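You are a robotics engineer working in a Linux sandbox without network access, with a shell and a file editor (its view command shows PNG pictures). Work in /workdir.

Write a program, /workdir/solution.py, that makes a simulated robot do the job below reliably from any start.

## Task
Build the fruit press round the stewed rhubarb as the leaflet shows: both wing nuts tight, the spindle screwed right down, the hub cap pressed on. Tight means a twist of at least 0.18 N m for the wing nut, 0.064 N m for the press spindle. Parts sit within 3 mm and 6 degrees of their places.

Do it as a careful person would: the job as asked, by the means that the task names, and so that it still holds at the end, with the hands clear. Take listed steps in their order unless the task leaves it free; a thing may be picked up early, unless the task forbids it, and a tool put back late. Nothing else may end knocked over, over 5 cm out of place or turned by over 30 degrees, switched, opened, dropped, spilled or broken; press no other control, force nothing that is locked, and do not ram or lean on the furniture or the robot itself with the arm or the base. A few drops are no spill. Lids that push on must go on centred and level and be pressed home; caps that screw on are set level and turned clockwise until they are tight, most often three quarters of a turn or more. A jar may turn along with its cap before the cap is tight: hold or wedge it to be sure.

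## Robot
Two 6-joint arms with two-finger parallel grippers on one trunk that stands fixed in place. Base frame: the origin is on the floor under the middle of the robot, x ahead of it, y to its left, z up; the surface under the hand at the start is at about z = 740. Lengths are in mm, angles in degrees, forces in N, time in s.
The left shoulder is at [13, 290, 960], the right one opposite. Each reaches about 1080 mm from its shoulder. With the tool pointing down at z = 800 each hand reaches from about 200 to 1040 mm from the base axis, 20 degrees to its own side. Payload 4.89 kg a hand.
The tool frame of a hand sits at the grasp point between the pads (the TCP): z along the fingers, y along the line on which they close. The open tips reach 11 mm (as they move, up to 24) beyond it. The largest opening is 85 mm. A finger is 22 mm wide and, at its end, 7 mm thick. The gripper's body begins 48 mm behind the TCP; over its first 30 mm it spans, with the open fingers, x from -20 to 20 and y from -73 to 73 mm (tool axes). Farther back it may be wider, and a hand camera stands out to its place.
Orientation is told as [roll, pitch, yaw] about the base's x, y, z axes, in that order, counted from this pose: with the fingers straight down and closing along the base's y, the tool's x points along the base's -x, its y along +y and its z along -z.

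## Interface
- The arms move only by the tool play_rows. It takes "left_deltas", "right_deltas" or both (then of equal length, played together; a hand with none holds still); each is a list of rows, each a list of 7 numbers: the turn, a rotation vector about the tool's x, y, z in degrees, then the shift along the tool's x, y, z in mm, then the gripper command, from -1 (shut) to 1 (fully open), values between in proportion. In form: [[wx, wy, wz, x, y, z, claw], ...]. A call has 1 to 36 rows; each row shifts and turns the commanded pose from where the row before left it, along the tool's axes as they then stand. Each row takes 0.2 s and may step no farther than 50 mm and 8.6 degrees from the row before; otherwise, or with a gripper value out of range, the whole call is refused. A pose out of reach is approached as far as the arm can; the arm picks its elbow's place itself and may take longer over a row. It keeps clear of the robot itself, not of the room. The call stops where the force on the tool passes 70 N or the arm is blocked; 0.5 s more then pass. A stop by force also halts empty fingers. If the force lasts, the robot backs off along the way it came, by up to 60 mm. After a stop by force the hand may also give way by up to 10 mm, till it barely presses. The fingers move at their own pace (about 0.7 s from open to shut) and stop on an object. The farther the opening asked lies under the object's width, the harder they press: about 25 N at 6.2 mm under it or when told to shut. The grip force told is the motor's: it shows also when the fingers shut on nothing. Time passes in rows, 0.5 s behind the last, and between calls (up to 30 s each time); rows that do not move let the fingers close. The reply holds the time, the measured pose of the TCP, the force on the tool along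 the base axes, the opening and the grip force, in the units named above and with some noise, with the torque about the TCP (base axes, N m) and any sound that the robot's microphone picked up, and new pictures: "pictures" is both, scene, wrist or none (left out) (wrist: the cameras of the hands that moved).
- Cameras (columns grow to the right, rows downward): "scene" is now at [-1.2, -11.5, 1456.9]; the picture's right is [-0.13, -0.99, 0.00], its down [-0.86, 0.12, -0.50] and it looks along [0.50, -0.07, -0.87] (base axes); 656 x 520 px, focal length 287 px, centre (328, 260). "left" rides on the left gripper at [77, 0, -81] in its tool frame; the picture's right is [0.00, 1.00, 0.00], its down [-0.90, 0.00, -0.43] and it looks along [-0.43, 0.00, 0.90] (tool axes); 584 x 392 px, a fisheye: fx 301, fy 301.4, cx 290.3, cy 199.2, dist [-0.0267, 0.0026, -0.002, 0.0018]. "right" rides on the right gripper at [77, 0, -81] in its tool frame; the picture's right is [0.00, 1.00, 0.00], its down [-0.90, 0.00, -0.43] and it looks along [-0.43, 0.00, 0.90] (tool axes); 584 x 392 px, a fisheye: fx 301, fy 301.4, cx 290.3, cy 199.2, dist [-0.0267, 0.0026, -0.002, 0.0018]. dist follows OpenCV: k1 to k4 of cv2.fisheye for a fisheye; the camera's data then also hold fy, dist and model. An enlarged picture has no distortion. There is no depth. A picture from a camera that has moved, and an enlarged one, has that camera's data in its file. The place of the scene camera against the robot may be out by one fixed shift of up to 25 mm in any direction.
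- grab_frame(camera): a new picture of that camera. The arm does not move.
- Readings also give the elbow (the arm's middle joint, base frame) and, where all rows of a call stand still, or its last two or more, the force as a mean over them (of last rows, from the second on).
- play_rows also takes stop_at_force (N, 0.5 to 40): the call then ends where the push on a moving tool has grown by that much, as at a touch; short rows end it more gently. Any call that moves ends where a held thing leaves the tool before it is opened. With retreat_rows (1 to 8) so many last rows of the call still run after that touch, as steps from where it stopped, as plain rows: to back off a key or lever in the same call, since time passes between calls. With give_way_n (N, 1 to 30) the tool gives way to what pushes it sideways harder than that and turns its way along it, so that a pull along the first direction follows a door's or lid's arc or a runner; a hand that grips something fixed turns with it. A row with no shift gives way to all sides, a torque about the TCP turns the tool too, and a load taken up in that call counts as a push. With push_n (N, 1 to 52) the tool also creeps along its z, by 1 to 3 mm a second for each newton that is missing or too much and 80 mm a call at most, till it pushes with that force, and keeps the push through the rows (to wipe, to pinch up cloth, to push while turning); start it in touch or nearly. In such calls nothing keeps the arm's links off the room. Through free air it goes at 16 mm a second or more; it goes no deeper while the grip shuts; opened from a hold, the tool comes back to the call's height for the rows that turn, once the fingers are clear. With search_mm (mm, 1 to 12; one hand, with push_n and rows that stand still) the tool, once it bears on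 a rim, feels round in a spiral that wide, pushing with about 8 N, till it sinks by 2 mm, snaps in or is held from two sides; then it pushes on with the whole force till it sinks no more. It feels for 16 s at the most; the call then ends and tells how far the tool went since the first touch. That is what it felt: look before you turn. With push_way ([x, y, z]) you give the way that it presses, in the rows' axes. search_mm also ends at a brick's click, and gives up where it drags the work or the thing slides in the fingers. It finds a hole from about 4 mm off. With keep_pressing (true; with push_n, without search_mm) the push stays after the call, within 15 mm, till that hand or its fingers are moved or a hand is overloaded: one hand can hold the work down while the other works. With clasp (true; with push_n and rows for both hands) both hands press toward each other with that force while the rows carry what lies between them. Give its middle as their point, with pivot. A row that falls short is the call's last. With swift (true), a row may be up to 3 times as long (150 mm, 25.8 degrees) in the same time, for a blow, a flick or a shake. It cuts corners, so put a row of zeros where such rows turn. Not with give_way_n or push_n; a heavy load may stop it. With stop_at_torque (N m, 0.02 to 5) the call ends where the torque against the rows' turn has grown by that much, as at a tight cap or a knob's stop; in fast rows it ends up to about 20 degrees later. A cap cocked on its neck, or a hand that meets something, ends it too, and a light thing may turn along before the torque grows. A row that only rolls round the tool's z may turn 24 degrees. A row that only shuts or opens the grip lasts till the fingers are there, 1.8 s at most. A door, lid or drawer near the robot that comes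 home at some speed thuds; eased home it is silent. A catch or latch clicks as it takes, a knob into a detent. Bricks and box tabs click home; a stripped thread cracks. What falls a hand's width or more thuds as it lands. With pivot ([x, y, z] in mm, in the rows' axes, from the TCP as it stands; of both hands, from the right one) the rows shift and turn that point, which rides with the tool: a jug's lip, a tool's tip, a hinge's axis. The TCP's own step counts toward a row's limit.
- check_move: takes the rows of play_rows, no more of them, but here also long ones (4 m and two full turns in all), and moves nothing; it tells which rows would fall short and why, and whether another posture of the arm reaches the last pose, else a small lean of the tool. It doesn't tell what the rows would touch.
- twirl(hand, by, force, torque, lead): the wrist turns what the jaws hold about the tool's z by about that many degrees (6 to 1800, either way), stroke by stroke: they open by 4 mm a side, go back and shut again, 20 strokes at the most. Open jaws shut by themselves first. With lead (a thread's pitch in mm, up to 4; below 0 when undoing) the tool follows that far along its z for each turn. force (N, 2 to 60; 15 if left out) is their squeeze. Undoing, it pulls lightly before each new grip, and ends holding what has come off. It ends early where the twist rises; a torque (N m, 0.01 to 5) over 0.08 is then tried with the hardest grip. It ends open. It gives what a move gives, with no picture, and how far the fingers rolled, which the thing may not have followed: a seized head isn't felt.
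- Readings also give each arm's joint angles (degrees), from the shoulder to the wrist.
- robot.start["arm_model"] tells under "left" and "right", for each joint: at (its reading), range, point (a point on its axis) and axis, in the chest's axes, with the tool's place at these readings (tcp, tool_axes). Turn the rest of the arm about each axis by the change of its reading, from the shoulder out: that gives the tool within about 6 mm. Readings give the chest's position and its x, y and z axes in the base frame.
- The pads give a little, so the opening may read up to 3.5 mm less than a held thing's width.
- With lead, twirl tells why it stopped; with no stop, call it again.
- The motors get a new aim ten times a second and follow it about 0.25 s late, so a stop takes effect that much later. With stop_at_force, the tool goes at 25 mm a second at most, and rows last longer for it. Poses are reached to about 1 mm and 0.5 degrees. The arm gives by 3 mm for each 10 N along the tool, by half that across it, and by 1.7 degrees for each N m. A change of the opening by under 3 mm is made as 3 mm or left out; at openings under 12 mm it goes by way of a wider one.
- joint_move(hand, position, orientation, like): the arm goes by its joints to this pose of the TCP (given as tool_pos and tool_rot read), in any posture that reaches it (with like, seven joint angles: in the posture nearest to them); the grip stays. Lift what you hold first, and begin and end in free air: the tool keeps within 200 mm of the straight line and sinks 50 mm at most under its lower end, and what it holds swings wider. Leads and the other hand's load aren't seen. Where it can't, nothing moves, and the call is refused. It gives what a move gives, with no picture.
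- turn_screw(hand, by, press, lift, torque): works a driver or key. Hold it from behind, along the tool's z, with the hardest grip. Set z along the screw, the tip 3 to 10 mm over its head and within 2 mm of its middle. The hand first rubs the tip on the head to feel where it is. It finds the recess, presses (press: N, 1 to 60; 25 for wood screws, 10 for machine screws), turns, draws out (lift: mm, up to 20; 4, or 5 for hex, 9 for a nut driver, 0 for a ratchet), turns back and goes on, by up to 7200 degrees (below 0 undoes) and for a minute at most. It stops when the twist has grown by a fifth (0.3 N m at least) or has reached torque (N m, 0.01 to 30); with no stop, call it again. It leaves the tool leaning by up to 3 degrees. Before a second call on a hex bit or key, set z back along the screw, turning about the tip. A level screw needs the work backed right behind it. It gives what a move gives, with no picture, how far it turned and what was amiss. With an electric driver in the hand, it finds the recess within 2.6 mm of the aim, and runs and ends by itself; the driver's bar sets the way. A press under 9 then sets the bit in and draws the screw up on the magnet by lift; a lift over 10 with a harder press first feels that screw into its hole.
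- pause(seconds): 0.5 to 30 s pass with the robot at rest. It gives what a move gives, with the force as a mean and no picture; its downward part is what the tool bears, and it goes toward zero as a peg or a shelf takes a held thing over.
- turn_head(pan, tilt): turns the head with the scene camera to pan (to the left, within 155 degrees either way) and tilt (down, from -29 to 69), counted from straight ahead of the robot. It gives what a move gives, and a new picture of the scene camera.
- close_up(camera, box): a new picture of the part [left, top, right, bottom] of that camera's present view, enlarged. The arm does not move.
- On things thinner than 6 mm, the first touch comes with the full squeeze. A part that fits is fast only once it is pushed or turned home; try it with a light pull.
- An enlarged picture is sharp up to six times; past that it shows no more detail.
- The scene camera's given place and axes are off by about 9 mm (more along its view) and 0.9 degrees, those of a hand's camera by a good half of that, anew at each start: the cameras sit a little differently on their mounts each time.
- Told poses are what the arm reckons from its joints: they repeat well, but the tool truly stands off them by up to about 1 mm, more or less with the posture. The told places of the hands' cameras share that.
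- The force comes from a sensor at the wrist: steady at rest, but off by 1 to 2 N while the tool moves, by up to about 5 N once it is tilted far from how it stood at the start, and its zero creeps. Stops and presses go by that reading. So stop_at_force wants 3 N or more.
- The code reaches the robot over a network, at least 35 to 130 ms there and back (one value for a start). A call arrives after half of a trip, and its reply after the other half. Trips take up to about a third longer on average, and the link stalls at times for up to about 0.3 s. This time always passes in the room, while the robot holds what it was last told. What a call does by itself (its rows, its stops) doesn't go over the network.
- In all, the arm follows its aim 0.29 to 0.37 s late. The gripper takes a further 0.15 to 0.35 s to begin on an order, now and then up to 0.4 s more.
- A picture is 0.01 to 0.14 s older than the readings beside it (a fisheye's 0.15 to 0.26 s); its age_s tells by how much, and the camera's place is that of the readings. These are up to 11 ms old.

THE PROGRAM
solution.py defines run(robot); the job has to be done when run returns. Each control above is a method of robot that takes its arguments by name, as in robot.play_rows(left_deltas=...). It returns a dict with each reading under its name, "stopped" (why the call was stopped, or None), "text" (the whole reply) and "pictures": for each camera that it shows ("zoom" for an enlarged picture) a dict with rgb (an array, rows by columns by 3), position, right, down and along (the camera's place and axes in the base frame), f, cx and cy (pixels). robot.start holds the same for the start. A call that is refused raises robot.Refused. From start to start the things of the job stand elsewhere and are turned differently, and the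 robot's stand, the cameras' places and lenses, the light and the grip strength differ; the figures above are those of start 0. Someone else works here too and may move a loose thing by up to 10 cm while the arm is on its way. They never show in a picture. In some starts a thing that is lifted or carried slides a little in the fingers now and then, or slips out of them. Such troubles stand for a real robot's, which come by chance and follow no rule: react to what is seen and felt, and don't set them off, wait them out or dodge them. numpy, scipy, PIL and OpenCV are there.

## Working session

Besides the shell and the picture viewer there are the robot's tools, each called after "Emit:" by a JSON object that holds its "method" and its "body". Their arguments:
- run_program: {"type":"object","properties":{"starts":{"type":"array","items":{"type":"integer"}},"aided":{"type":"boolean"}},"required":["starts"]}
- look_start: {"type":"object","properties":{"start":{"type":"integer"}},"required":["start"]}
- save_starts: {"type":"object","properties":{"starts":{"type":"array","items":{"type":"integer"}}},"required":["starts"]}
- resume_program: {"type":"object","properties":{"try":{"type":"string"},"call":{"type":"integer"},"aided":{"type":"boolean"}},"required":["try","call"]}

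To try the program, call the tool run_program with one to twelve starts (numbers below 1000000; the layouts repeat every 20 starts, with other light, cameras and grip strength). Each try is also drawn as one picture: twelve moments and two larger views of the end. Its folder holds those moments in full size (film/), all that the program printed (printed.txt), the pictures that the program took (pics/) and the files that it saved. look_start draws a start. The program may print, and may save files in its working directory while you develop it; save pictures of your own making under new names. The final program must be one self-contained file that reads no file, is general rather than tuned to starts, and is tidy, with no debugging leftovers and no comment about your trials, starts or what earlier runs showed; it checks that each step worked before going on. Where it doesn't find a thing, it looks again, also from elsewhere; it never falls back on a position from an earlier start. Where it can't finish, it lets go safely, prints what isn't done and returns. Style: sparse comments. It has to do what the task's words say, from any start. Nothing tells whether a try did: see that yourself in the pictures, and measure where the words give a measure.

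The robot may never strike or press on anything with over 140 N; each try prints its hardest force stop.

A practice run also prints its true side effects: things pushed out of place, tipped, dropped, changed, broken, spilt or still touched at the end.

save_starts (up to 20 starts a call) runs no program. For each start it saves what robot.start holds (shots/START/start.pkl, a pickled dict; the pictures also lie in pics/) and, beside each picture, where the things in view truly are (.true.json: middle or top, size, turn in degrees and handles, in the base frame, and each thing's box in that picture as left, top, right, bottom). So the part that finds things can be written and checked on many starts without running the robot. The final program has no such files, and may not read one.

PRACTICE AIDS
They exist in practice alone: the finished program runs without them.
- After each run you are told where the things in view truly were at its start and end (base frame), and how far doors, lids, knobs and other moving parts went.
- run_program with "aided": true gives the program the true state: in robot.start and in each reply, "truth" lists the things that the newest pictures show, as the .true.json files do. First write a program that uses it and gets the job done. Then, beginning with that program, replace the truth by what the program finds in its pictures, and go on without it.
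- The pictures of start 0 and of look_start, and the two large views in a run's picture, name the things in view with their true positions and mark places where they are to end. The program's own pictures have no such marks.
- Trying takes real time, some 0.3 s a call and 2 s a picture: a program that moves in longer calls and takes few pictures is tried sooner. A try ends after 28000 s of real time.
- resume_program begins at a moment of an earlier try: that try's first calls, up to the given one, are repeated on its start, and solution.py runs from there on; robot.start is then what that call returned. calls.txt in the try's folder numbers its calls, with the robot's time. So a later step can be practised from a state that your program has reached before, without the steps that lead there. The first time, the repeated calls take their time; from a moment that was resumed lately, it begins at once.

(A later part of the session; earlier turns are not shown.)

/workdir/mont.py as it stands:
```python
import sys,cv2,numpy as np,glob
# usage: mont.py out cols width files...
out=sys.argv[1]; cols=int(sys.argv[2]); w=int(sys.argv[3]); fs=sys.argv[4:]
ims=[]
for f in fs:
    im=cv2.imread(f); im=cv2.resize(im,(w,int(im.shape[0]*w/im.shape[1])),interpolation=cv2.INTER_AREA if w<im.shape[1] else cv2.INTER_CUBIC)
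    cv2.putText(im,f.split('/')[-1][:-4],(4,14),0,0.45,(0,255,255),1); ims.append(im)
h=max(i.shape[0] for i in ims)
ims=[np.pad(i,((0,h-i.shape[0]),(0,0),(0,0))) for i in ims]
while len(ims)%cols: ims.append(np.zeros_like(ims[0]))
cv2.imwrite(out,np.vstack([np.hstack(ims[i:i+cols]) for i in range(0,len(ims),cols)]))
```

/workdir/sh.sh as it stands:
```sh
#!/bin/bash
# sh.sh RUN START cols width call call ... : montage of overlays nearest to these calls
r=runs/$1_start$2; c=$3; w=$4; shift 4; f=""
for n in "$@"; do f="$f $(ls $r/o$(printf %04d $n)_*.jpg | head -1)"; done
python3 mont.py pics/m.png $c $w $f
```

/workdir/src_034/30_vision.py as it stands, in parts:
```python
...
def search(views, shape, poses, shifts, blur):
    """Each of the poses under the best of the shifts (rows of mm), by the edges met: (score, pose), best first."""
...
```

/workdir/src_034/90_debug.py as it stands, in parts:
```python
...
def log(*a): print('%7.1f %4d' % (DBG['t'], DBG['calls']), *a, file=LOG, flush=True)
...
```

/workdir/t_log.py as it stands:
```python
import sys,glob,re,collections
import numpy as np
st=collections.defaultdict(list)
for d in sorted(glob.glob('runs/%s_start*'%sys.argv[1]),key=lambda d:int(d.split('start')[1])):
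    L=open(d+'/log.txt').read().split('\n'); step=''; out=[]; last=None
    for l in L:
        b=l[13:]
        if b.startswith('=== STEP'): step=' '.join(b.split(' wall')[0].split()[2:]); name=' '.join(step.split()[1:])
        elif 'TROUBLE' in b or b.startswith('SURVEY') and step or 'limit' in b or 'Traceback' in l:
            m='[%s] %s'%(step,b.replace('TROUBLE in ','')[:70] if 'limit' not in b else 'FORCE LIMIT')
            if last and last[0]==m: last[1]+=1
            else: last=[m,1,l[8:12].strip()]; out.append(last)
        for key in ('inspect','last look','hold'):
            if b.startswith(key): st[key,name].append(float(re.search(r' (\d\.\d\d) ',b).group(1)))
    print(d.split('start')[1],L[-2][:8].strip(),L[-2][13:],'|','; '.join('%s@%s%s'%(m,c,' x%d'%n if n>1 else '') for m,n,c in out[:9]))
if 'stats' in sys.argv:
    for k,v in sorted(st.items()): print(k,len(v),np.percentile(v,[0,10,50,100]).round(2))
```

View /workdir/pics/m.png

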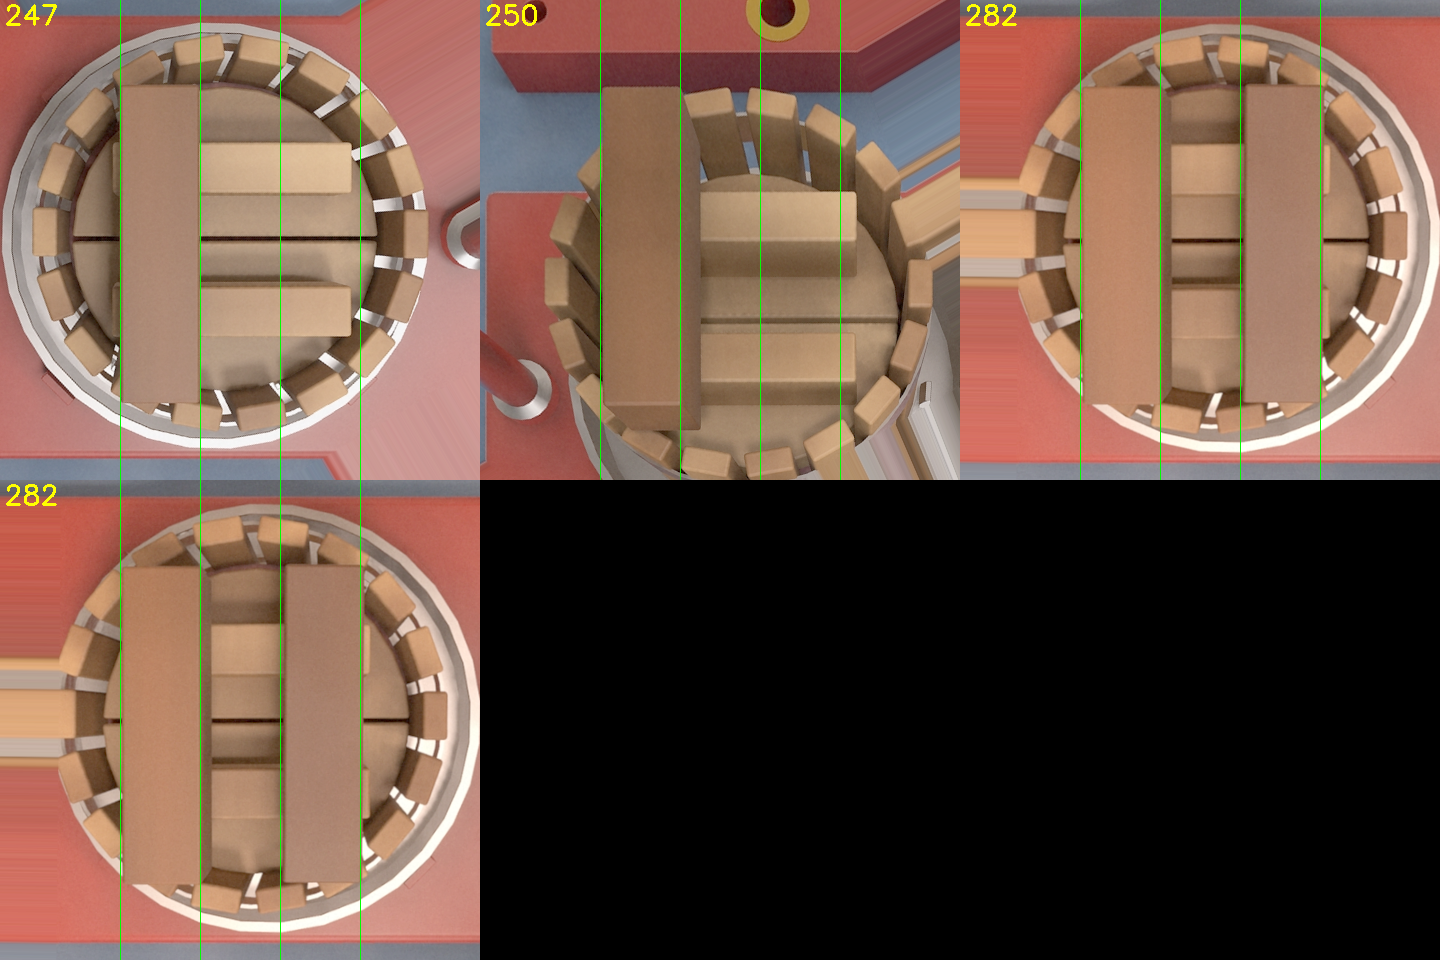

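Emit:
{"method": "run_program", "body": {"starts": [241,243,245,246,248,253,257,258,262,267,271,279]}}

```text
start 241: the program ran to its end; ended at 1811 s after 1019 calls; force stops 0; side effects: none; picture: runs/038_start241/film.png
truly, at the start (base frame, mm): juice pan middle [415.0, 165.0, 761.0], turned -90.0 degrees; press basket middle [580.0, 165.0, 786.0], turned -90.0 degrees; half-round board middle [388.0, 302.0, 764.0], turned 137.0 degrees; pressing block middle [409.0, -294.0, 759.0], turned -103.0 degrees; spacer collar middle [541.0, -423.0, 761.0], turned 47.0 degrees; thick washer middle [495.0, -230.0, 758.0], turned -90.0 degrees; half-round board middle [603.0, 314.0, 764.0], turned -177.0 degrees; pressing block middle [369.0, -453.0, 759.0], turned 172.0 degrees; spacer collar middle [455.0, -425.0, 761.0], turned -94.0 degrees; thick washer middle [495.0, -290.0, 758.0], turned -90.0 degrees; pressure pad middle [411.0, -366.0, 756.0], turned -88.0 degrees; cross beam middle [600.0, -60.0, 759.0], turned -90.0 degrees; hand wheel middle [585.0, -340.0, 759.0], turned -90.0 degrees; wing nut middle [507.0, -366.0, 757.0], turned -44.0 degrees; wing nut middle [452.0, -485.0, 748.0], turned 21.0 degrees; press spindle middle [557.0, -263.0, 764.0], turned 94.0 degrees
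truly, at the end (base frame, mm): juice pan middle [440.0, -61.0, 785.0], turned -29.0 degrees; press basket middle [441.0, -60.0, 814.0], turned -50.0 degrees; half-round board middle [464.0, -61.0, 837.0], turned -90.0 degrees; pressing block middle [440.0, -41.0, 863.0], turned -90.0 degrees; spacer collar middle [440.0, -160.0, 887.0], turned 77.0 degrees; thick washer middle [440.0, 39.0, 920.0], turned -59.0 degrees; half-round board middle [417.0, -61.0, 837.0], turned 90.0 degrees; pressing block middle [440.0, -80.0, 863.0], turned -90.0 degrees; spacer collar middle [441.0, 40.0, 887.0], turned -34.0 degrees; thick washer middle [440.0, -159.0, 920.0], turned -70.0 degrees; pressure pad middle [441.0, -60.0, 880.0], turned -28.0 degrees; cross beam middle [440.0, -61.0, 909.0], turned -90.0 degrees; hand wheel middle [441.0, -60.0, 964.0], turned -30.0 degrees; wing nut middle [440.0, 40.0, 933.0], turned 61.0 degrees; wing nut middle [440.0, -160.0, 933.0], turned 41.0 degrees; press spindle middle [440.0, -61.0, 936.0], turned 108.0 degrees

start 243: the program ran to its end; ended at 1660 s after 995 calls; force stops 0; side effects: none; picture: runs/038_start243/film.png
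truly, at the start (base frame, mm): juice pan middle [615.0, 165.0, 761.0], turned -90.0 degrees; press basket middle [780.0, 165.0, 786.0], turned -90.0 degrees; half-round board middle [605.0, 298.0, 764.0], turned 0.0 degrees; pressing block middle [528.0, -226.0, 759.0], turned 101.0 degrees; spacer collar middle [554.0, -493.0, 752.0], turned 82.0 degrees; thick washer middle [695.0, -230.0, 758.0], turned -90.0 degrees; half-round board middle [711.0, 316.0, 764.0], turned -108.0 degrees; pressing block middle [538.0, -328.0, 759.0], turned -67.0 degrees; spacer collar middle [614.0, -363.0, 761.0], turned -160.0 degrees; thick washer middle [695.0, -290.0, 758.0], turned -90.0 degrees; pressure pad middle [797.0, -502.0, 747.0], turned -65.0 degrees; cross beam middle [800.0, -60.0, 759.0], turned -90.0 degrees; hand wheel middle [811.0, -338.0, 759.0], turned -7.0 degrees; wing nut middle [625.0, -284.0, 757.0], turned -127.0 degrees; wing nut middle [621.0, -433.0, 757.0], turned -80.0 degrees; press spindle middle [750.0, -236.0, 764.0], turned 57.0 degrees
truly, at the end (base frame, mm): juice pan middle [641.0, -60.0, 785.0], turned -151.0 degrees; press basket middle [640.0, -60.0, 814.0], turned -50.0 degrees; half-round board middle [664.0, -59.0, 837.0], turned -90.0 degrees; pressing block middle [640.0, -38.0, 863.0], turned 90.0 degrees; spacer collar middle [640.0, -159.0, 887.0], turned 113.0 degrees; thick washer middle [640.0, 40.0, 920.0], turned -60.0 degrees; half-round board middle [617.0, -60.0, 837.0], turned 90.0 degrees; pressing block middle [639.0, -79.0, 863.0], turned 90.0 degrees; spacer collar middle [640.0, 40.0, 887.0], turned -115.0 degrees; thick washer middle [640.0, -159.0, 920.0], turned -75.0 degrees; pressure pad middle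 [640.0, -58.0, 880.0], turned -80.0 degrees; cross beam middle [640.0, -59.0, 909.0], turned -90.0 degrees; hand wheel middle [640.0, -59.0, 964.0], turned 30.0 degrees; wing nut middle [640.0, 40.0, 933.0], turned 51.0 degrees; wing nut middle [640.0, -160.0, 933.0], turned 33.0 degrees; press spindle middle [640.0, -59.0, 936.0], turned 30.0 degrees

start 245: the program ran to its end; ended at 1754 s after 1014 calls; force stops 0; side effects: none; picture: runs/038_start245/film.png
truly, at the start (base frame, mm): juice pan middle [426.0, 161.0, 761.0], turned 100.0 degrees; press basket middle [580.0, 165.0, 786.0], turned -90.0 degrees; half-round board middle [492.0, 312.0, 764.0], turned 94.0 degrees; pressing block middle [347.0, -233.0, 759.0], turned 135.0 degrees; spacer collar middle [404.0, -497.0, 750.0], turned 170.0 degrees; thick washer middle [495.0, -230.0, 758.0], turned -90.0 degrees; half-round board middle [592.0, 318.0, 764.0], turned -72.0 degrees; pressing block middle [358.0, -441.0, 759.0], turned 4.0 degrees; spacer collar middle [575.0, -450.0, 761.0], turned 157.0 degrees; thick washer middle [495.0, -290.0, 758.0], turned -90.0 degrees; pressure pad middle [378.0, -329.0, 756.0], turned 94.0 degrees; cross beam middle [616.0, -44.0, 759.0], turned 106.0 degrees; hand wheel middle [585.0, -340.0, 759.0], turned -90.0 degrees; wing nut middle [456.0, -346.0, 757.0], turned 146.0 degrees; wing nut middle [478.0, -443.0, 757.0], turned -155.0 degrees; press spindle middle [553.0, -224.0, 764.0], turned 68.0 degrees
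truly, at the end (base frame, mm): juice pan middle [439.0, -60.0, 785.0], turned 29.0 degrees; press basket middle [437.0, -61.0, 814.0], turned -112.0 degrees; half-round board middle [463.0, -62.0, 837.0], turned -90.0 degrees; pressing block middle [439.0, -39.0, 863.0], turned 90.0 degrees; spacer collar middle [439.0, -161.0, 887.0], turned 59.0 degrees; thick washer middle [440.0, 41.0, 920.0], turned -60.0 degrees; half-round board middle [416.0, -60.0, 837.0], turned 89.0 degrees; pressing block middle [438.0, -80.0, 863.0], turned 90.0 degrees; spacer collar middle [439.0, 40.0, 887.0], turned -144.0 degrees; thick washer middle [440.0, -160.0, 920.0], turned -75.0 degrees; pressure pad middle [439.0, -60.0, 880.0], turned 124.0 degrees; cross beam middle [440.0, -60.0, 909.0], turned 90.0 degrees; hand wheel middle [440.0, -60.0, 964.0], turned -30.0 degrees; wing nut middle [440.0, 40.0, 933.0], turned 61.0 degrees; wing nut middle [440.0, -160.0, 933.0], turned 42.0 degrees; press spindle middle [440.0, -60.0, 936.0], turned 13.0 degrees

start 246: the program ran to its end; ended at 1738 s after 1040 calls; force stops 0; side effects: none; picture: runs/038_start246/film.png
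truly, at the start (base frame, mm): juice pan middle [438.0, 267.0, 761.0], turned -168.0 degrees; press basket middle [630.0, 265.0, 786.0], turned -90.0 degrees; half-round board middle [455.0, 398.0, 764.0], turned 0.0 degrees; pressing block middle [396.0, -152.0, 759.0], turned -91.0 degrees; spacer collar middle [380.0, -316.0, 761.0], turned -29.0 degrees; thick washer middle [545.0, -130.0, 758.0], turned -90.0 degrees; half-round board middle [585.0, 398.0, 764.0], turned 0.0 degrees; pressing block middle [457.0, -225.0, 759.0], turned -144.0 degrees; spacer collar middle [637.0, -404.0, 752.0], turned 168.0 degrees; thick washer middle [545.0, -190.0, 758.0], turned -90.0 degrees; pressure pad middle [413.0, -401.0, 747.0], turned 126.0 degrees; cross beam middle [650.0, 40.0, 759.0], turned -90.0 degrees; hand wheel middle [635.0, -240.0, 759.0], turned -90.0 degrees; wing nut middle [543.0, -277.0, 757.0], turned 2.0 degrees; wing nut middle [533.0, -397.0, 748.0], turned -114.0 degrees; press spindle middle [677.0, -150.0, 764.0], turned -32.0 degrees
truly, at the end (base frame, mm): juice pan middle [489.0, 40.0, 785.0], turned -86.0 degrees; press basket middle [490.0, 40.0, 814.0], turned -70.0 degrees; half-round board middle [513.0, 39.0, 837.0], turned -90.0 degrees; pressing block middle [489.0, 60.0, 863.0], turned -90.0 degrees; spacer collar middle [491.0, 140.0, 887.0], turned 16.0 degrees; thick washer middle [490.0, 140.0, 920.0], turned -66.0 degrees; half-round board middle [467.0, 40.0, 837.0], turned 90.0 degrees; pressing block middle [490.0, 20.0, 863.0], turned -90.0 degrees; spacer collar middle [490.0, -59.0, 887.0], turned -147.0 degrees; thick washer middle [489.0, -60.0, 920.0], turned -75.0 degrees; pressure pad middle [490.0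, 42.0, 880.0], turned -175.0 degrees; cross beam middle [490.0, 39.0, 909.0], turned -90.0 degrees; hand wheel middle [490.0, 40.0, 964.0], turned -29.0 degrees; wing nut middle [490.0, 140.0, 933.0], turned 59.0 degrees; wing nut middle [490.0, -60.0, 933.0], turned 50.0 degrees; press spindle middle [490.0, 39.0, 936.0], turned 113.0 degrees

start 248: the program ran to its end; ended at 1811 s after 1029 calls; force stops 0; side effects: none; picture: runs/038_start248/film.png
truly, at the start (base frame, mm): juice pan middle [415.0, 215.0, 761.0], turned -90.0 degrees; press basket middle [563.0, 184.0, 786.0], turned -85.0 degrees; half-round board middle [408.0, 363.0, 764.0], turned -146.0 degrees; pressing block middle [458.0, -432.0, 757.0], turned 174.0 degrees; spacer collar middle [353.0, -178.0, 761.0], turned -48.0 degrees; thick washer middle [495.0, -180.0, 758.0], turned -90.0 degrees; half-round board middle [621.0, 337.0, 764.0], turned -22.0 degrees; pressing block middle [399.0, -311.0, 759.0], turned 82.0 degrees; spacer collar middle [320.0, -447.0, 750.0], turned -3.0 degrees; thick washer middle [495.0, -240.0, 758.0], turned -90.0 degrees; pressure pad middle [395.0, -413.0, 756.0], turned -18.0 degrees; cross beam middle [600.0, -10.0, 759.0], turned -90.0 degrees; hand wheel middle [585.0, -290.0, 759.0], turned -90.0 degrees; wing nut middle [486.0, -290.0, 757.0], turned 8.0 degrees; wing nut middle [550.0, -444.0, 748.0], turned -109.0 degrees; press spindle middle [590.0, -190.0, 797.0], turned -90.0 degrees
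truly, at the end (base frame, mm): juice pan middle [442.0, -10.0, 785.0], turned -151.0 degrees; press basket middle [441.0, -11.0, 814.0], turned -50.0 degrees; half-round board middle [464.0, -10.0, 837.0], turned -90.0 degrees; pressing block middle [440.0, -30.0, 863.0], turned -90.0 degrees; spacer collar middle [440.0, 91.0, 887.0], turned -34.0 degrees; thick washer middle [440.0, 89.0, 920.0], turned -43.0 degrees; half-round board middle [417.0, -10.0, 837.0], turned 90.0 degrees; pressing block middle [441.0, 10.0, 863.0], turned 90.0 degrees; spacer collar middle [439.0, -110.0, 887.0], turned 159.0 degrees; thick washer middle [439.0, -110.0, 920.0], turned -76.0 degrees; pressure pad middle [440.0, -10.0, 880.0], turned 42.0 degrees; cross beam middle [440.0, -10.0, 909.0], turned -90.0 degrees; hand wheel middle [441.0, -9.0, 964.0], turned -29.0 degrees; wing nut middle [440.0, 90.0, 933.0], turned 63.0 degrees; wing nut middle [440.0, -110.0, 933.0], turned 42.0 degrees; press spindle middle [440.0, -10.0, 936.0], turned 130.0 degrees

start 253: the program ran to its end; ended at 1660 s after 1005 calls; force stops 0; side effects: none; picture: runs/038_start253/film.png
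truly, at the start (base frame, mm): juice pan middle [382.0, 209.0, 761.0], turned -85.0 degrees; press basket middle [580.0, 215.0, 786.0], turned -90.0 degrees; half-round board middle [405.0, 349.0, 764.0], turned 0.0 degrees; pressing block middle [326.0, -215.0, 759.0], turned -116.0 degrees; spacer collar middle [480.0, -309.0, 761.0], turned -69.0 degrees; thick washer middle [495.0, -180.0, 758.0], turned -90.0 degrees; half-round board middle [569.0, 342.0, 764.0], turned 38.0 degrees; pressing block middle [600.0, -445.0, 750.0], turned 80.0 degrees; spacer collar middle [333.0, -339.0, 761.0], turned 58.0 degrees; thick washer middle [495.0, -240.0, 758.0], turned -90.0 degrees; pressure pad middle [414.0, -439.0, 752.0], turned 34.0 degrees; cross beam middle [597.0, 19.0, 759.0], turned 98.0 degrees; hand wheel middle [585.0, -290.0, 759.0], turned -90.0 degrees; wing nut middle [387.0, -327.0, 757.0], turned 125.0 degrees; wing nut middle [493.0, -365.0, 757.0], turned -107.0 degrees; press spindle middle [542.0, -206.0, 764.0], turned 65.0 degrees
truly, at the end (base frame, mm): juice pan middle [440.0, -11.0, 785.0], turned -151.0 degrees; press basket middle [441.0, -10.0, 814.0], turned -130.0 degrees; half-round board middle [464.0, -9.0, 837.0], turned -90.0 degrees; pressing block middle [440.0, 10.0, 863.0], turned -90.0 degrees; spacer collar middle [440.0, 90.0, 887.0], turned -23.0 degrees; thick washer middle [441.0, 90.0, 920.0], turned -60.0 degrees; half-round board middle [416.0, -10.0, 837.0], turned 90.0 degrees; pressing block middle [439.0, -30.0, 863.0], turned 90.0 degrees; spacer collar middle [440.0, -110.0, 887.0], turned 117.0 degrees; thick washer middle [440.0, -110.0, 920.0], turned -75.0 degrees; pressure pad middle [440.0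, -10.0, 880.0], turned 109.0 degrees; cross beam middle [441.0, -9.0, 909.0], turned 90.0 degrees; hand wheel middle [441.0, -9.0, 964.0], turned -30.0 degrees; wing nut middle [440.0, 90.0, 933.0], turned 63.0 degrees; wing nut middle [440.0, -110.0, 933.0], turned 37.0 degrees; press spindle middle [441.0, -9.0, 936.0], turned -105.0 degrees

start 257: the program ran to its end; ended at 1809 s after 1107 calls; force stops 0; side effects: none; picture: runs/038_start257/film.png
truly, at the start (base frame, mm): juice pan middle [465.0, 165.0, 761.0], turned -90.0 degrees; press basket middle [630.0, 165.0, 786.0], turned -90.0 degrees; half-round board middle [455.0, 299.0, 764.0], turned 0.0 degrees; pressing block middle [373.0, -236.0, 759.0], turned -29.0 degrees; spacer collar middle [465.0, -284.0, 761.0], turned -163.0 degrees; thick washer middle [545.0, -230.0, 758.0], turned -90.0 degrees; half-round board middle [599.0, 315.0, 764.0], turned 125.0 degrees; pressing block middle [562.0, -500.0, 750.0], turned -103.0 degrees; spacer collar middle [641.0, -380.0, 761.0], turned 98.0 degrees; thick washer middle [545.0, -290.0, 758.0], turned -90.0 degrees; pressure pad middle [381.0, -327.0, 756.0], turned 114.0 degrees; cross beam middle [650.0, -60.0, 759.0], turned -90.0 degrees; hand wheel middle [427.0, -495.0, 755.0], turned -89.0 degrees; wing nut middle [591.0, -316.0, 757.0], turned 87.0 degrees; wing nut middle [508.0, -339.0, 757.0], turned -76.0 degrees; press spindle middle [650.0, -278.0, 764.0], turned 26.0 degrees
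truly, at the end (base frame, mm): juice pan middle [490.0, -61.0, 785.0], turned -30.0 degrees; press basket middle [491.0, -60.0, 814.0], turned -90.0 degrees; half-round board middle [514.0, -59.0, 837.0], turned -90.0 degrees; pressing block middle [489.0, -39.0, 863.0], turned -90.0 degrees; spacer collar middle [490.0, 41.0, 887.0], turned -133.0 degrees; thick washer middle [490.0, 40.0, 920.0], turned -60.0 degrees; half-round board middle [467.0, -60.0, 837.0], turned 90.0 degrees; pressing block middle [490.0, -79.0, 863.0], turned 90.0 degrees; spacer collar middle [491.0, -160.0, 887.0], turned 129.0 degrees; thick washer middle [490.0, -159.0, 920.0], turned -76.0 degrees; pressure pad middle [490.0, -60.0, 880.0], turned 145.0 degrees; cross beam middle [490.0, -60.0, 909.0], turned -90.0 degrees; hand wheel middle [490.0, -60.0, 964.0], turned -30.0 degrees; wing nut middle [490.0, 40.0, 933.0], turned 51.0 degrees; wing nut middle [490.0, -160.0, 933.0], turned 43.0 degrees; press spindle middle [490.0, -60.0, 936.0], turned -119.0 degrees

start 258: the program ran to its end; ended at 1848 s after 1107 calls; force stops 0; side effects: none; picture: runs/038_start258/film.png
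truly, at the start (base frame, mm): juice pan middle [389.0, 210.0, 761.0], turned 169.0 degrees; press basket middle [583.0, 197.0, 786.0], turned 96.0 degrees; half-round board middle [407.0, 366.0, 764.0], turned -121.0 degrees; pressing block middle [429.0, -181.0, 759.0], turned 98.0 degrees; spacer collar middle [470.0, -451.0, 752.0], turned 19.0 degrees; thick washer middle [495.0, -180.0, 758.0], turned -90.0 degrees; half-round board middle [560.0, 360.0, 764.0], turned -32.0 degrees; pressing block middle [395.0, -240.0, 759.0], turned -90.0 degrees; spacer collar middle [354.0, -451.0, 752.0], turned 105.0 degrees; thick washer middle [495.0, -240.0, 758.0], turned -90.0 degrees; pressure pad middle [321.0, -372.0, 756.0], turned 117.0 degrees; cross beam middle [600.0, -10.0, 759.0], turned -90.0 degrees; hand wheel middle [608.0, -284.0, 759.0], turned -168.0 degrees; wing nut middle [455.0, -284.0, 757.0], turned 42.0 degrees; wing nut middle [527.0, -402.0, 757.0], turned -31.0 degrees; press spindle middle [600.0, -149.0, 764.0], turned 7.0 degrees
truly, at the end (base frame, mm): juice pan middle [441.0, -9.0, 785.0], turned 90.0 degrees; press basket middle [441.0, -10.0, 814.0], turned 110.0 degrees; half-round board middle [463.0, -10.0, 837.0], turned -90.0 degrees; pressing block middle [441.0, 9.0, 863.0], turned 90.0 degrees; thick washer middle [440.0, 90.0, 920.0], turned -60.0 degrees; half-round board middle [417.0, -11.0, 837.0], turned 90.0 degrees; pressing block middle [440.0, -29.0, 863.0], turned -90.0 degrees; pressure pad middle [440.0, -10.0, 880.0], turned -138.0 degrees; cross beam middle [440.0, -10.0, 909.0], turned -90.0 degrees; hand wheel middle [440.0, -10.0, 964.0], turned -149.0 degrees; wing nut middle [440.0, 90.0, 933.0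], turned -117.0 degrees; wing nut middle [440.0, -110.0, 933.0], turned 40.0 degrees; press spindle middle [440.0, -10.0, 936.0], turned 19.0 degrees; hub cap middle [440.0, -10.0, 984.0], turned 108.0 degrees

start 262: the program ran to its end; ended at 1776 s after 1002 calls; force stops 0; side effects: none; picture: runs/038_start262/film.png
truly, at the start (base frame, mm): juice pan middle [300.0, 209.0, 761.0], turned -173.0 degrees; press basket middle [480.0, 215.0, 786.0], turned -90.0 degrees; half-round board middle [305.0, 348.0, 764.0], turned 0.0 degrees; pressing block middle [227.0, 9.0, 759.0], turned 3.0 degrees; spacer collar middle [224.0, -323.0, 761.0], turned -37.0 degrees; thick washer middle [395.0, -180.0, 758.0], turned -90.0 degrees; half-round board middle [529.0, 346.0, 764.0], turned -93.0 degrees; pressing block middle [326.0, -281.0, 759.0], turned 178.0 degrees; spacer collar middle [240.0, -373.0, 761.0], turned -123.0 degrees; thick washer middle [395.0, -240.0, 758.0], turned -90.0 degrees; pressure pad middle [367.0, -451.0, 747.0], turned 0.0 degrees; cross beam middle [500.0, -10.0, 759.0], turned -90.0 degrees; hand wheel middle [485.0, -290.0, 759.0], turned -90.0 degrees; wing nut middle [279.0, -248.0, 757.0], turned -12.0 degrees; wing nut middle [292.0, -431.0, 748.0], turned 78.0 degrees; press spindle middle [490.0, -190.0, 797.0], turned -90.0 degrees
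truly, at the end (base frame, mm): juice pan middle [340.0, -10.0, 785.0], turned 150.0 degrees; press basket middle [341.0, -9.0, 814.0], turned -30.0 degrees; half-round board middle [364.0, -10.0, 837.0], turned -89.0 degrees; pressing block middle [340.0, 10.0, 863.0], turned -91.0 degrees; spacer collar middle [340.0, 90.0, 887.0], turned 75.0 degrees; thick washer middle [340.0, 90.0, 920.0], turned -61.0 degrees; half-round board middle [318.0, -10.0, 837.0], turned 90.0 degrees; pressing block middle [339.0, -29.0, 863.0], turned -90.0 degrees; thick washer middle [340.0, -110.0, 920.0], turned -62.0 degrees; pressure pad middle [340.0, -10.0, 880.0], turned 75.0 degrees; cross beam middle [340.0, -9.0, 909.0], turned -90.0 degrees; hand wheel middle [340.0, -9.0, 964.0], turned -30.0 degrees; wing nut middle [340.0, 90.0, 933.0], turned -11.0 degrees; wing nut middle [340.0, -110.0, 933.0], turned 51.0 degrees; press spindle middle [340.0, -9.0, 936.0], turned -57.0 degrees; hub cap middle [340.0, -9.0, 984.0], turned -14.0 degrees

start 267: the program ran to its end; ended at 1733 s after 827 calls; force stops 0; side effects: none; picture: runs/038_start267/film.png
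truly, at the start (base frame, mm): juice pan middle [303.0, 216.0, 761.0], turned -172.0 degrees; press basket middle [480.0, 215.0, 786.0], turned -90.0 degrees; half-round board middle [382.0, 362.0, 764.0], turned -142.0 degrees; pressing block middle [319.0, -232.0, 759.0], turned 109.0 degrees; spacer collar middle [201.0, -138.0, 750.0], turned -90.0 degrees; thick washer middle [395.0, -180.0, 758.0], turned -90.0 degrees; half-round board middle [493.0, 334.0, 764.0], turned 118.0 degrees; pressing block middle [271.0, -419.0, 759.0], turned -90.0 degrees; spacer collar middle [357.0, -347.0, 761.0], turned 92.0 degrees; thick washer middle [395.0, -240.0, 758.0], turned -90.0 degrees; pressure pad middle [226.0, -256.0, 756.0], turned -155.0 degrees; cross beam middle [504.0, 17.0, 759.0], turned -111.0 degrees; hand wheel middle [514.0, -311.0, 759.0], turned -161.0 degrees; wing nut middle [409.0, -323.0, 757.0], turned -42.0 degrees; wing nut middle [341.0, -444.0, 748.0], turned -90.0 degrees; press spindle middle [482.0, -233.0, 764.0], turned -17.0 degrees
truly, at the end (base frame, mm): juice pan middle [340.0, -9.0, 785.0], turned 150.0 degrees; press basket middle [342.0, -9.0, 814.0], turned -150.0 degrees; half-round board middle [365.0, -10.0, 837.0], turned -90.0 degrees; pressing block middle [340.0, 12.0, 863.0], turned -89.0 degrees; thick washer middle [340.0, 91.0, 920.0], turned -61.0 degrees; half-round board middle [317.0, -9.0, 837.0], turned 90.0 degrees; pressing block middle [339.0, -29.0, 863.0], turned 91.0 degrees; thick washer middle [340.0, 91.0, 923.0], turned -45.0 degrees; pressure pad middle [340.0, -9.0, 880.0], turned -125.0 degrees; cross beam middle [340.0, -9.0, 909.0], turned -90.0 degrees; hand wheel middle [514.0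, -311.0, 759.0], turned -161.0 degrees; wing nut middle [407.0, -321.0, 757.0], turned -42.0 degrees; wing nut middle [341.0, -444.0, 748.0], turned -90.0 degrees; press spindle middle [481.0, -235.0, 764.0], turned -106.0 degrees; hub cap middle [427.0, -453.0, 747.0], turned 46.0 degrees
Stopped: looking over the table again does not help
Not fitted: washer, wing nut, wing nut, spindle, hand wheel, hub cap

start 271: the program ran to its end; ended at 1830 s after 1064 calls; force stops 0; side effects: none; picture: runs/038_start271/film.png
truly, at the start (base frame, mm): juice pan middle [315.0, 215.0, 761.0], turned -90.0 degrees; press basket middle [480.0, 215.0, 786.0], turned -90.0 degrees; half-round board middle [286.0, 367.0, 764.0], turned -81.0 degrees; pressing block middle [222.0, -176.0, 759.0], turned 74.0 degrees; spacer collar middle [234.0, -386.0, 761.0], turned -122.0 degrees; thick washer middle [395.0, -180.0, 758.0], turned -90.0 degrees; half-round board middle [435.0, 349.0, 764.0], turned 0.0 degrees; pressing block middle [221.0, -444.0, 750.0], turned -85.0 degrees; spacer collar middle [328.0, -409.0, 761.0], turned -115.0 degrees; thick washer middle [395.0, -240.0, 758.0], turned -90.0 degrees; pressure pad middle [396.0, -432.0, 753.0], turned -25.0 degrees; cross beam middle [500.0, -10.0, 759.0], turned -90.0 degrees; hand wheel middle [485.0, -290.0, 759.0], turned -90.0 degrees; wing nut middle [393.0, -301.0, 757.0], turned 83.0 degrees; wing nut middle [289.0, -414.0, 757.0], turned -74.0 degrees; press spindle middle [450.0, -205.0, 764.0], turned 115.0 degrees
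truly, at the end (base frame, mm): juice pan middle [342.0, -10.0, 785.0], turned -151.0 degrees; press basket middle [341.0, -9.0, 814.0], turned -30.0 degrees; half-round board middle [317.0, -10.0, 837.0], turned 91.0 degrees; pressing block middle [340.0, 10.0, 863.0], turned 90.0 degrees; spacer collar middle [340.0, 90.0, 887.0], turned 28.0 degrees; thick washer middle [340.0, 91.0, 920.0], turned -60.0 degrees; half-round board middle [364.0, -10.0, 837.0], turned -90.0 degrees; pressing block middle [341.0, -30.0, 863.0], turned -2.0 degrees; spacer collar middle [340.0, -110.0, 887.0], turned -55.0 degrees; thick washer middle [339.0, -110.0, 920.0], turned -76.0 degrees; pressure pad middle [340.0, -10.0, 880.0], turned 94.0 degrees; cross beam middle [340.0, -9.0, 909.0], turned -90.0 degrees; hand wheel middle [340.0, -10.0, 964.0], turned -90.0 degrees; wing nut middle [340.0, 90.0, 933.0], turned -12.0 degrees; wing nut middle [340.0, -110.0, 933.0], turned 49.0 degrees; press spindle middle [340.0, -9.0, 936.0], turned 29.0 degrees

start 279: the program ran to its end; ended at 1918 s after 1107 calls; force stops 0; side effects: none; picture: runs/038_start279/film.png
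truly, at the start (base frame, mm): juice pan middle [365.0, 165.0, 761.0], turned -90.0 degrees; press basket middle [530.0, 165.0, 786.0], turned -90.0 degrees; half-round board middle [355.0, 299.0, 764.0], turned 0.0 degrees; pressing block middle [339.0, -272.0, 759.0], turned -178.0 degrees; spacer collar middle [371.0, -457.0, 761.0], turned 59.0 degrees; thick washer middle [445.0, -230.0, 758.0], turned -90.0 degrees; half-round board middle [556.0, 279.0, 764.0], turned 145.0 degrees; pressing block middle [297.0, -489.0, 750.0], turned 75.0 degrees; spacer collar middle [495.0, -425.0, 761.0], turned 3.0 degrees; thick washer middle [445.0, -290.0, 758.0], turned -90.0 degrees; pressure pad middle [289.0, -390.0, 756.0], turned -179.0 degrees; cross beam middle [550.0, -60.0, 759.0], turned -90.0 degrees; hand wheel middle [523.0, -338.0, 759.0], turned 165.0 degrees; wing nut middle [431.0, -382.0, 757.0], turned -153.0 degrees; wing nut middle [452.0, -485.0, 748.0], turned 32.0 degrees; press spindle middle [566.0, -212.0, 764.0], turned 68.0 degrees
truly, at the end (base frame, mm): juice pan middle [390.0, -61.0, 785.0], turned -29.0 degrees; press basket middle [391.0, -60.0, 814.0], turned -130.0 degrees; half-round board middle [414.0, -61.0, 837.0], turned -90.0 degrees; pressing block middle [390.0, -40.0, 863.0], turned -90.0 degrees; spacer collar middle [390.0, -161.0, 887.0], turned 103.0 degrees; thick washer middle [390.0, 40.0, 920.0], turned -60.0 degrees; half-round board middle [367.0, -61.0, 837.0], turned 89.0 degrees; pressing block middle [389.0, -80.0, 863.0], turned -90.0 degrees; spacer collar middle [391.0, 40.0, 887.0], turned 63.0 degrees; thick washer middle [390.0, -161.0, 920.0], turned -76.0 degrees; pressure pad middle [390.0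, -60.0, 880.0], turned -29.0 degrees; cross beam middle [390.0, -60.0, 909.0], turned -90.0 degrees; hand wheel middle [390.0, -60.0, 964.0], turned -150.0 degrees; wing nut middle [390.0, 40.0, 933.0], turned 60.0 degrees; wing nut middle [390.0, -160.0, 933.0], turned 40.0 degrees; press spindle middle [390.0, -60.0, 936.0], turned 113.0 degrees
```

```bash
cd /workdir; OMP_NUM_THREADS=1 python3 t_log.py 038 | cut -c1-330; grep -v "^ *[0-9.]* *[0-9]*  *\. " runs/038_start267/log.txt | grep -A48 "STEP 10" | grep -v "found \(press\|hand\|hub\|spindle\|wing\|washer rest\)" | cut -c1-170
```

```text
241 1810.8 END done 17 wall 2935 cpu 241 | 
243 1659.5 END done 17 wall 2810 cpu 230 | 
245 1753.6 END done 17 wall 2952 cpu 232 | 
246 1738.1 END done 17 wall 2878 cpu 244 | [2 half-round board] pick : the half-round board has moved@138; [6 pressure pad] pick : stopped in row 5 (right hand): the held thing left the tool; th@291; [12 wing nut] put : stopped in row 7 (right hand): the held thing left the tool; the@515
248 1810.7 END done 17 wall 3073 cpu 270 | [5 pressing block] pick : stopped in row 5 (right hand): the held thing left the tool; th@238; [8 spacer collar] SURVEY@347
253 1659.6 END done 17 wall 2785 cpu 234 | 
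257 1808.9 END done 17 wall 3126 cpu 237 | 
258 1848.3 END done 17 wall 3126 cpu 286 | [3 half-round board] pick : the half-round board has moved@166; [12 wing nut] put : stopped in row 5 (right hand): the held thing left the tool; the@512; [13 wing nut] put : stopped in row 5 (right hand): the held thing left the tool; the@739
262 1775.3 END done 17 wall 2895 cpu 231 | 
267 1733.0 END done 11 wall 2485 cpu 624 | [4 pressing block] pick : the pressing block has moved@201; [4 pressing block] SURVEY@208; [10 washer] SURVEY@477; [11 washer] SURVEY@532 x14; [11 washer] survey : looking over the table again does not help@825; [11 washer] SURVEY@825; [11 washer] survey : looking over the table again d
271 1830.4 END done 17 wall 3080 cpu 239 | [2 half-round board] put : stopped in row 8 (left hand): the held thing left the tool; the @143
279 1917.5 END done 17 wall 3087 cpu 279 | [12 wing nut] put : stopped in row 6 (right hand): the held thing left the tool; the@471
  762.4  424 === STEP 10 washer wall 1230 cpu 177
  776.5  431 inspect washer 1.00 [ 395.7 -178.5  756.5] tilt 2.0 yaw -0.0 moved 0.6 1.1 miss 276.0 -161.1 1.8 roll -2
  776.5  431 - pick right
  776.5  431 plan right pinch [0.  0.  1.5] facing 6 lean 0 depth 3 aside 0 washer [ 395.7 -178.5  778.5] tilt 180.0 yaw 180.0
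  785.4  436 last look 0.99 [ 395.2 -179.   755.8] tilt 0.0 yaw -0.0 moved 0.8 0.0
  792.0  441 hold 0.96 shift [-0.2  0.2 -0.6] turn [-0.1  0.3 -0. ] gap 24.1
  792.0  441 - put right
  798.2  445 hold 0.96 shift [-0. -0. -0.] turn [-0.   0.2 -0. ] gap 24.1
  798.2  445 - lower right
  813.2  456 inspect washer 0.86 [340.3  91.7 918.5] tilt 5.4 yaw 29.5 moved 1.3 5.6 miss 0.3 0.2 5.4 roll 5
  833.7  471 - follow_base [339.9  -8.2 748.1] tilt 0.2 yaw -90.1 moved 0.0 0.0
  842.2  477 inspect washer 0.90 [340.4  92.2 918.6] tilt 6.4 yaw 29.5 moved 0.5 3.0 miss 0.7 0.2 6.4 roll 5
  842.2  477 - pick right
  842.2  477 - nudge right
  842.2  477 SURVEY
  867.9  498   found washer [ 395.4 -237.5  756.9] tilt 2 yaw 0
  867.9  498 - recover left
  913.1  507 inspect washer 0.98 [ 395.1 -239.   756.6] tilt 0.6 yaw 0.0 moved 1.9 1.8 miss 335.3 -160.9 0.7 roll -0
  913.1  507 - pick right
  913.1  507 plan right pinch [0.  0.  1.5] facing 6 lean 0 depth 3 aside 0 washer [ 395.1 -239.   778.5] tilt 180.0 yaw -180.0
  919.3  512 last look 0.97 [ 395.4 -238.9  755.8] tilt 0.0 yaw 0.0 moved 0.3 0.0
  925.8  517 hold 0.94 shift [0.  0.  0.2] turn [-0.1 -0.   0. ] gap 24.1
  925.8  517 - put right
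  932.3  521 hold 0.95 shift [-0.1 -0.1 -0.2] turn [-0.  0.  0.] gap 24.1
  932.3  521 - lower right
  948.2  532 inspect washer 0.93 [340.2  91.7 920.7] tilt 0.7 yaw 44.8 moved 1.6 0.4 miss 0.4 2.3 0.6 roll 1
  948.2  532 === STEP 11 washer wall 1466 cpu 217
  948.2  532 SURVEY
  979.3  555   found washer [ 450.9 -215.   750. ] tilt 1 yaw -0
 1026.0  564 inspect washer 0.11 [ 460.7 -221.4  750.9] tilt 1.3 yaw -0.0 moved 11.9 0.6 miss 165.6 -166.4 1.3 roll 1
 1026.0  564 SURVEY
```

```bash
cd /workdir && cat > t_seated.py <<'E'
import glob,re,collections,numpy as np
D=collections.defaultdict(list)
for f in sorted(sum([glob.glob('runs/%s_start*/log.txt'%r) for r in ('026','027','034','037','038')],[])):
    L=[l for l in open(f) if '   . ' not in l]; prev=''
    for l in L:
        m=re.search(r'(\d+) inspect (.*?) (\d\.\d\d) \[.*miss (\S+) (\S+) (\S+)',l)
        if m and float(m[4])<8 and abs(float(m[5]))<20: D[m[2]].append((float(m[3]),float(m[4]),float(m[5]),float(m[6]),f[5:-8].replace('_start',':')+'@'+m[1]))
for k,v in D.items():
    print(k,len(v))
    for i,n,rev in (0,'share',0),(1,'aside',1),(2,'low',0),(2,'high',1),(3,'turn',1):
        s=sorted(v,key=lambda x:x[i],reverse=bool(rev)); print('   ',n,[x[i] for x in s[:7]],'median',s[len(s)//2][i],s[0][4],s[1][4])
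E
python3 t_seated.py; ./sh.sh 038 267 3 400 453 456 474 477 529 532
```

```text
juice pan 60
    share [0.64, 0.7, 0.7, 0.7, 0.71, 0.71, 0.72] median 0.77 026:173@90 026:179@90
    aside [1.8, 1.7, 1.5, 1.5, 1.5, 1.5, 1.4] median 1.0 038:248@91 037:256@96
    low [-1.7, -1.6, -1.5, -1.5, -1.5, -1.5, -1.5] median -1.1 026:175@90 026:172@91
    high [-0.5, -0.6, -0.7, -0.7, -0.7, -0.7, -0.7] median -1.2 038:262@92 037:244@92
    turn [4.2, 3.6, 3.4, 3.1, 2.3, 2.0, 2.0] median 0.8 034:1020@112 038:246@94
basket 62
    share [0.63, 0.68, 0.69, 0.7, 0.73, 0.73, 0.75] median 0.81 034:1042@125 026:173@121
    aside [2.1, 2.1, 2.0, 1.8, 1.8, 1.8, 1.7] median 1.0 027:192@148 037:249@123
    low [-1.9, -1.8, -1.6, -1.6, -1.5, -1.5, -1.5] median -1.0 026:162@147 027:219@171
    high [0.2, -0.3, -0.4, -0.5, -0.5, -0.6, -0.6] median -1.0 026:173@121 038:279@123
    turn [4.6, 4.5, 1.2, 0.8, 0.8, 0.8, 0.7] median 0.4 027:219@147 027:219@124
half-round board 120
    share [0.72, 0.78, 0.81, 0.83, 0.84, 0.84, 0.84] median 0.94 038:253@189 034:1094@186
    aside [1.8, 1.8, 1.6, 1.5, 1.4, 1.3, 1.3] median 0.5 026:162@178 037:254@159
    low [-1.8, -1.8, -1.6, -1.6, -1.6, -1.6, -1.6] median -0.8 026:179@154 027:219@203
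    high [0.3, 0.2, 0.1, 0.1, -0.0, 0.0, -0.1] median -0.8 038:257@186 038:262@186
    turn [1.1, 1.1, 1.0, 0.9, 0.9, 0.9, 0.8] median 0.4 034:200@235 038:253@189
pressing block 120
    share [0.73, 0.73, 0.75, 0.76, 0.79, 0.8, 0.8] median 0.9 034:1007@244 034:1020@241
    aside [1.9, 1.7, 1.6, 1.6, 1.6, 1.5, 1.5] median 0.8 034:1094@255 037:252@256
    low [-2.2, -2.1, -2.0, -1.9, -1.8, -1.7, -1.7] median -0.9 037:255@286 026:175@247
    high [0.5, 0.5, 0.5, 0.4, 0.4, 0.2, 0.2] median -0.9 034:1067@247 038:262@218
    turn [3.4, 2.6, 2.6, 2.4, 2.4, 2.2, 2.1] median 1.0 026:169@217 034:1020@241
pressure pad 60
    share [0.83, 0.83, 0.85, 0.85, 0.85, 0.86, 0.86] median 0.91 026:168@277 027:199@279
    aside [1.4, 1.4, 1.4, 1.3, 1.3, 1.3, 1.3] median 0.7 037:249@318 037:250@286
    low [-2.4, -2.3, -2.2, -2.1, -2.0, -1.9, -1.9] median -1.4 026:162@326 038:271@324
    high [-0.4, -0.4, -0.5, -0.7, -0.8, -0.8, -0.8] median -1.5 034:1067@279 038:243@284
    turn [3.1, 2.9, 2.7, 2.7, 2.7, 2.6, 2.6] median 1.7 037:256@291 038:267@327
spacer collar 120
    share [0.84, 0.93, 0.93, 0.93, 0.93, 0.93, 0.93] median 0.97 034:200@369 027:198@314
    aside [1.3, 1.1, 1.1, 1.1, 0.9, 0.9, 0.9] median 0.5 034:200@369 037:240@374
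    low [-1.7, -1.7, -1.5, -1.4, -1.3, -1.3, -1.3] median -0.6 038:271@390 038:279@320
    high [0.8, 0.3, 0.3, 0.3, 0.2, 0.1, 0.1] median -0.6 038:243@317 026:176@390
    turn [0.8, 0.8, 0.7, 0.7, 0.7, 0.7, 0.7] median 0.4 037:242@317 038:243@317
cross beam 60
    share [0.8, 0.82, 0.83, 0.83, 0.84, 0.84, 0.85] median 0.91 026:175@413 038:271@423
    aside [1.6, 1.3, 1.3, 1.2, 1.2, 1.2, 1.1] median 0.8 038:267@424 026:179@377
    low [-1.9, -1.8, -1.8, -1.7, -1.5, -1.5, -1.4] median -0.8 026:169@381 034:1091@439
    high [0.3, 0.2, 0.2, 0.1, -0.0, -0.0, -0.0] median -0.8 027:219@425 026:172@375
    turn [3.6, 3.6, 3.6, 3.5, 1.7, 1.5, 1.5] median 0.8 026:160@377 026:164@448
washer 121
    share [0.77, 0.86, 0.9, 0.93, 0.94, 0.94, 0.95] median 0.97 026:160@441 038:267@456
    aside [1.3, 1.3, 1.1, 1.1, 1.1, 1.1, 1.1] median 0.5 027:183@425 027:199@402
    low [-2.1, -2.1, -1.9, -1.7, -1.6, -1.4, -1.4] median -0.4 034:200@495 037:255@450
    high [2.3, 1.2, 1.2, 0.6, 0.6, 0.4, 0.3] median -0.4 038:267@532 038:243@414
    turn [6.4, 5.4, 2.5, 2.2, 2.0, 1.9, 1.9] median 0.8 038:267@477 038:267@456
wing nut 234
    share [0.8, 0.82, 0.85, 0.86, 0.86, 0.87, 0.87] median 0.92 038:271@664 038:262@635
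    aside [0.9, 0.8, 0.8, 0.8, 0.8, 0.7, 0.7] median 0.3 034:1091@892 027:199@680
    low [-9.2, -9.2, -9.1, -9.0, -9.0, -8.9, -8.9] median -2.8 037:255@822 038:271@664
    high [-0.5, -0.5, -0.6, -0.8, -0.8, -0.9, -0.9] median -6.7 027:199@680 037:254@738
    turn [3.2, 3.0, 2.9, 2.9, 2.9, 2.8, 2.6] median 1.1 034:1042@1144 034:1057@684
spindle 116
    share [0.77, 0.8, 0.8, 0.81, 0.81, 0.84, 0.84] median 0.93 027:194@904 034:1091@951
    aside [1.2, 1.2, 1.1, 1.1, 1.1, 1.1, 1.1] median 0.5 026:179@913 038:243@869
    low [-17.6, -17.5, -17.5, -17.3, -17.3, -17.3, -17.3] median -5.2 038:279@1002 026:171@1362
    high [-2.8, -3.3, -3.4, -3.6, -3.6, -3.6, -3.7] median -15.8 027:199@873 037:242@872
    turn [0.5, 0.5, 0.5, 0.5, 0.4, 0.4, 0.4] median 0.2 027:199@873 037:250@892
hand wheel 60
    share [0.88, 0.89, 0.89, 0.89, 0.89, 0.9, 0.9] median 0.91 026:175@982 026:173@929
    aside [1.3, 1.2, 1.1, 1.1, 0.9, 0.8, 0.8] median 0.5 038:262@952 026:164@973
    low [-1.5, -1.3, -1.2, -1.2, -1.1, -1.1, -1.0] median -0.5 038:271@1016 034:200@968
    high [0.5, 0.2, 0.1, 0.0, -0.0, -0.0, 0.0] median -0.5 027:199@947 026:169@960
    turn [4.8, 4.8, 2.9, 1.8, 1.7, 1.4, 1.1] median 0.6 037:255@961 037:255@983
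hub cap 112
    share [0.88, 0.89, 0.89, 0.89, 0.89, 0.9, 0.91] median 0.95 038:271@1062 027:194@1016
    aside [1.1, 1.1, 1.0, 1.0, 1.0, 1.0, 1.0] median 0.5 037:251@1077 038:271@1047
    low [-1.3, -1.2, -1.2, -1.1, -1.1, -1.1, -0.9] median -0.1 037:249@978 037:249@963
    high [1.5, 1.3, 1.3, 1.3, 1.2, 1.2, 1.1] median -0.1 026:173@960 027:199@1002
    turn [3.7, 3.7, 3.5, 3.3, 3.2, 3.2, 2.7] median 1.3 026:164@1019 034:211@998
```

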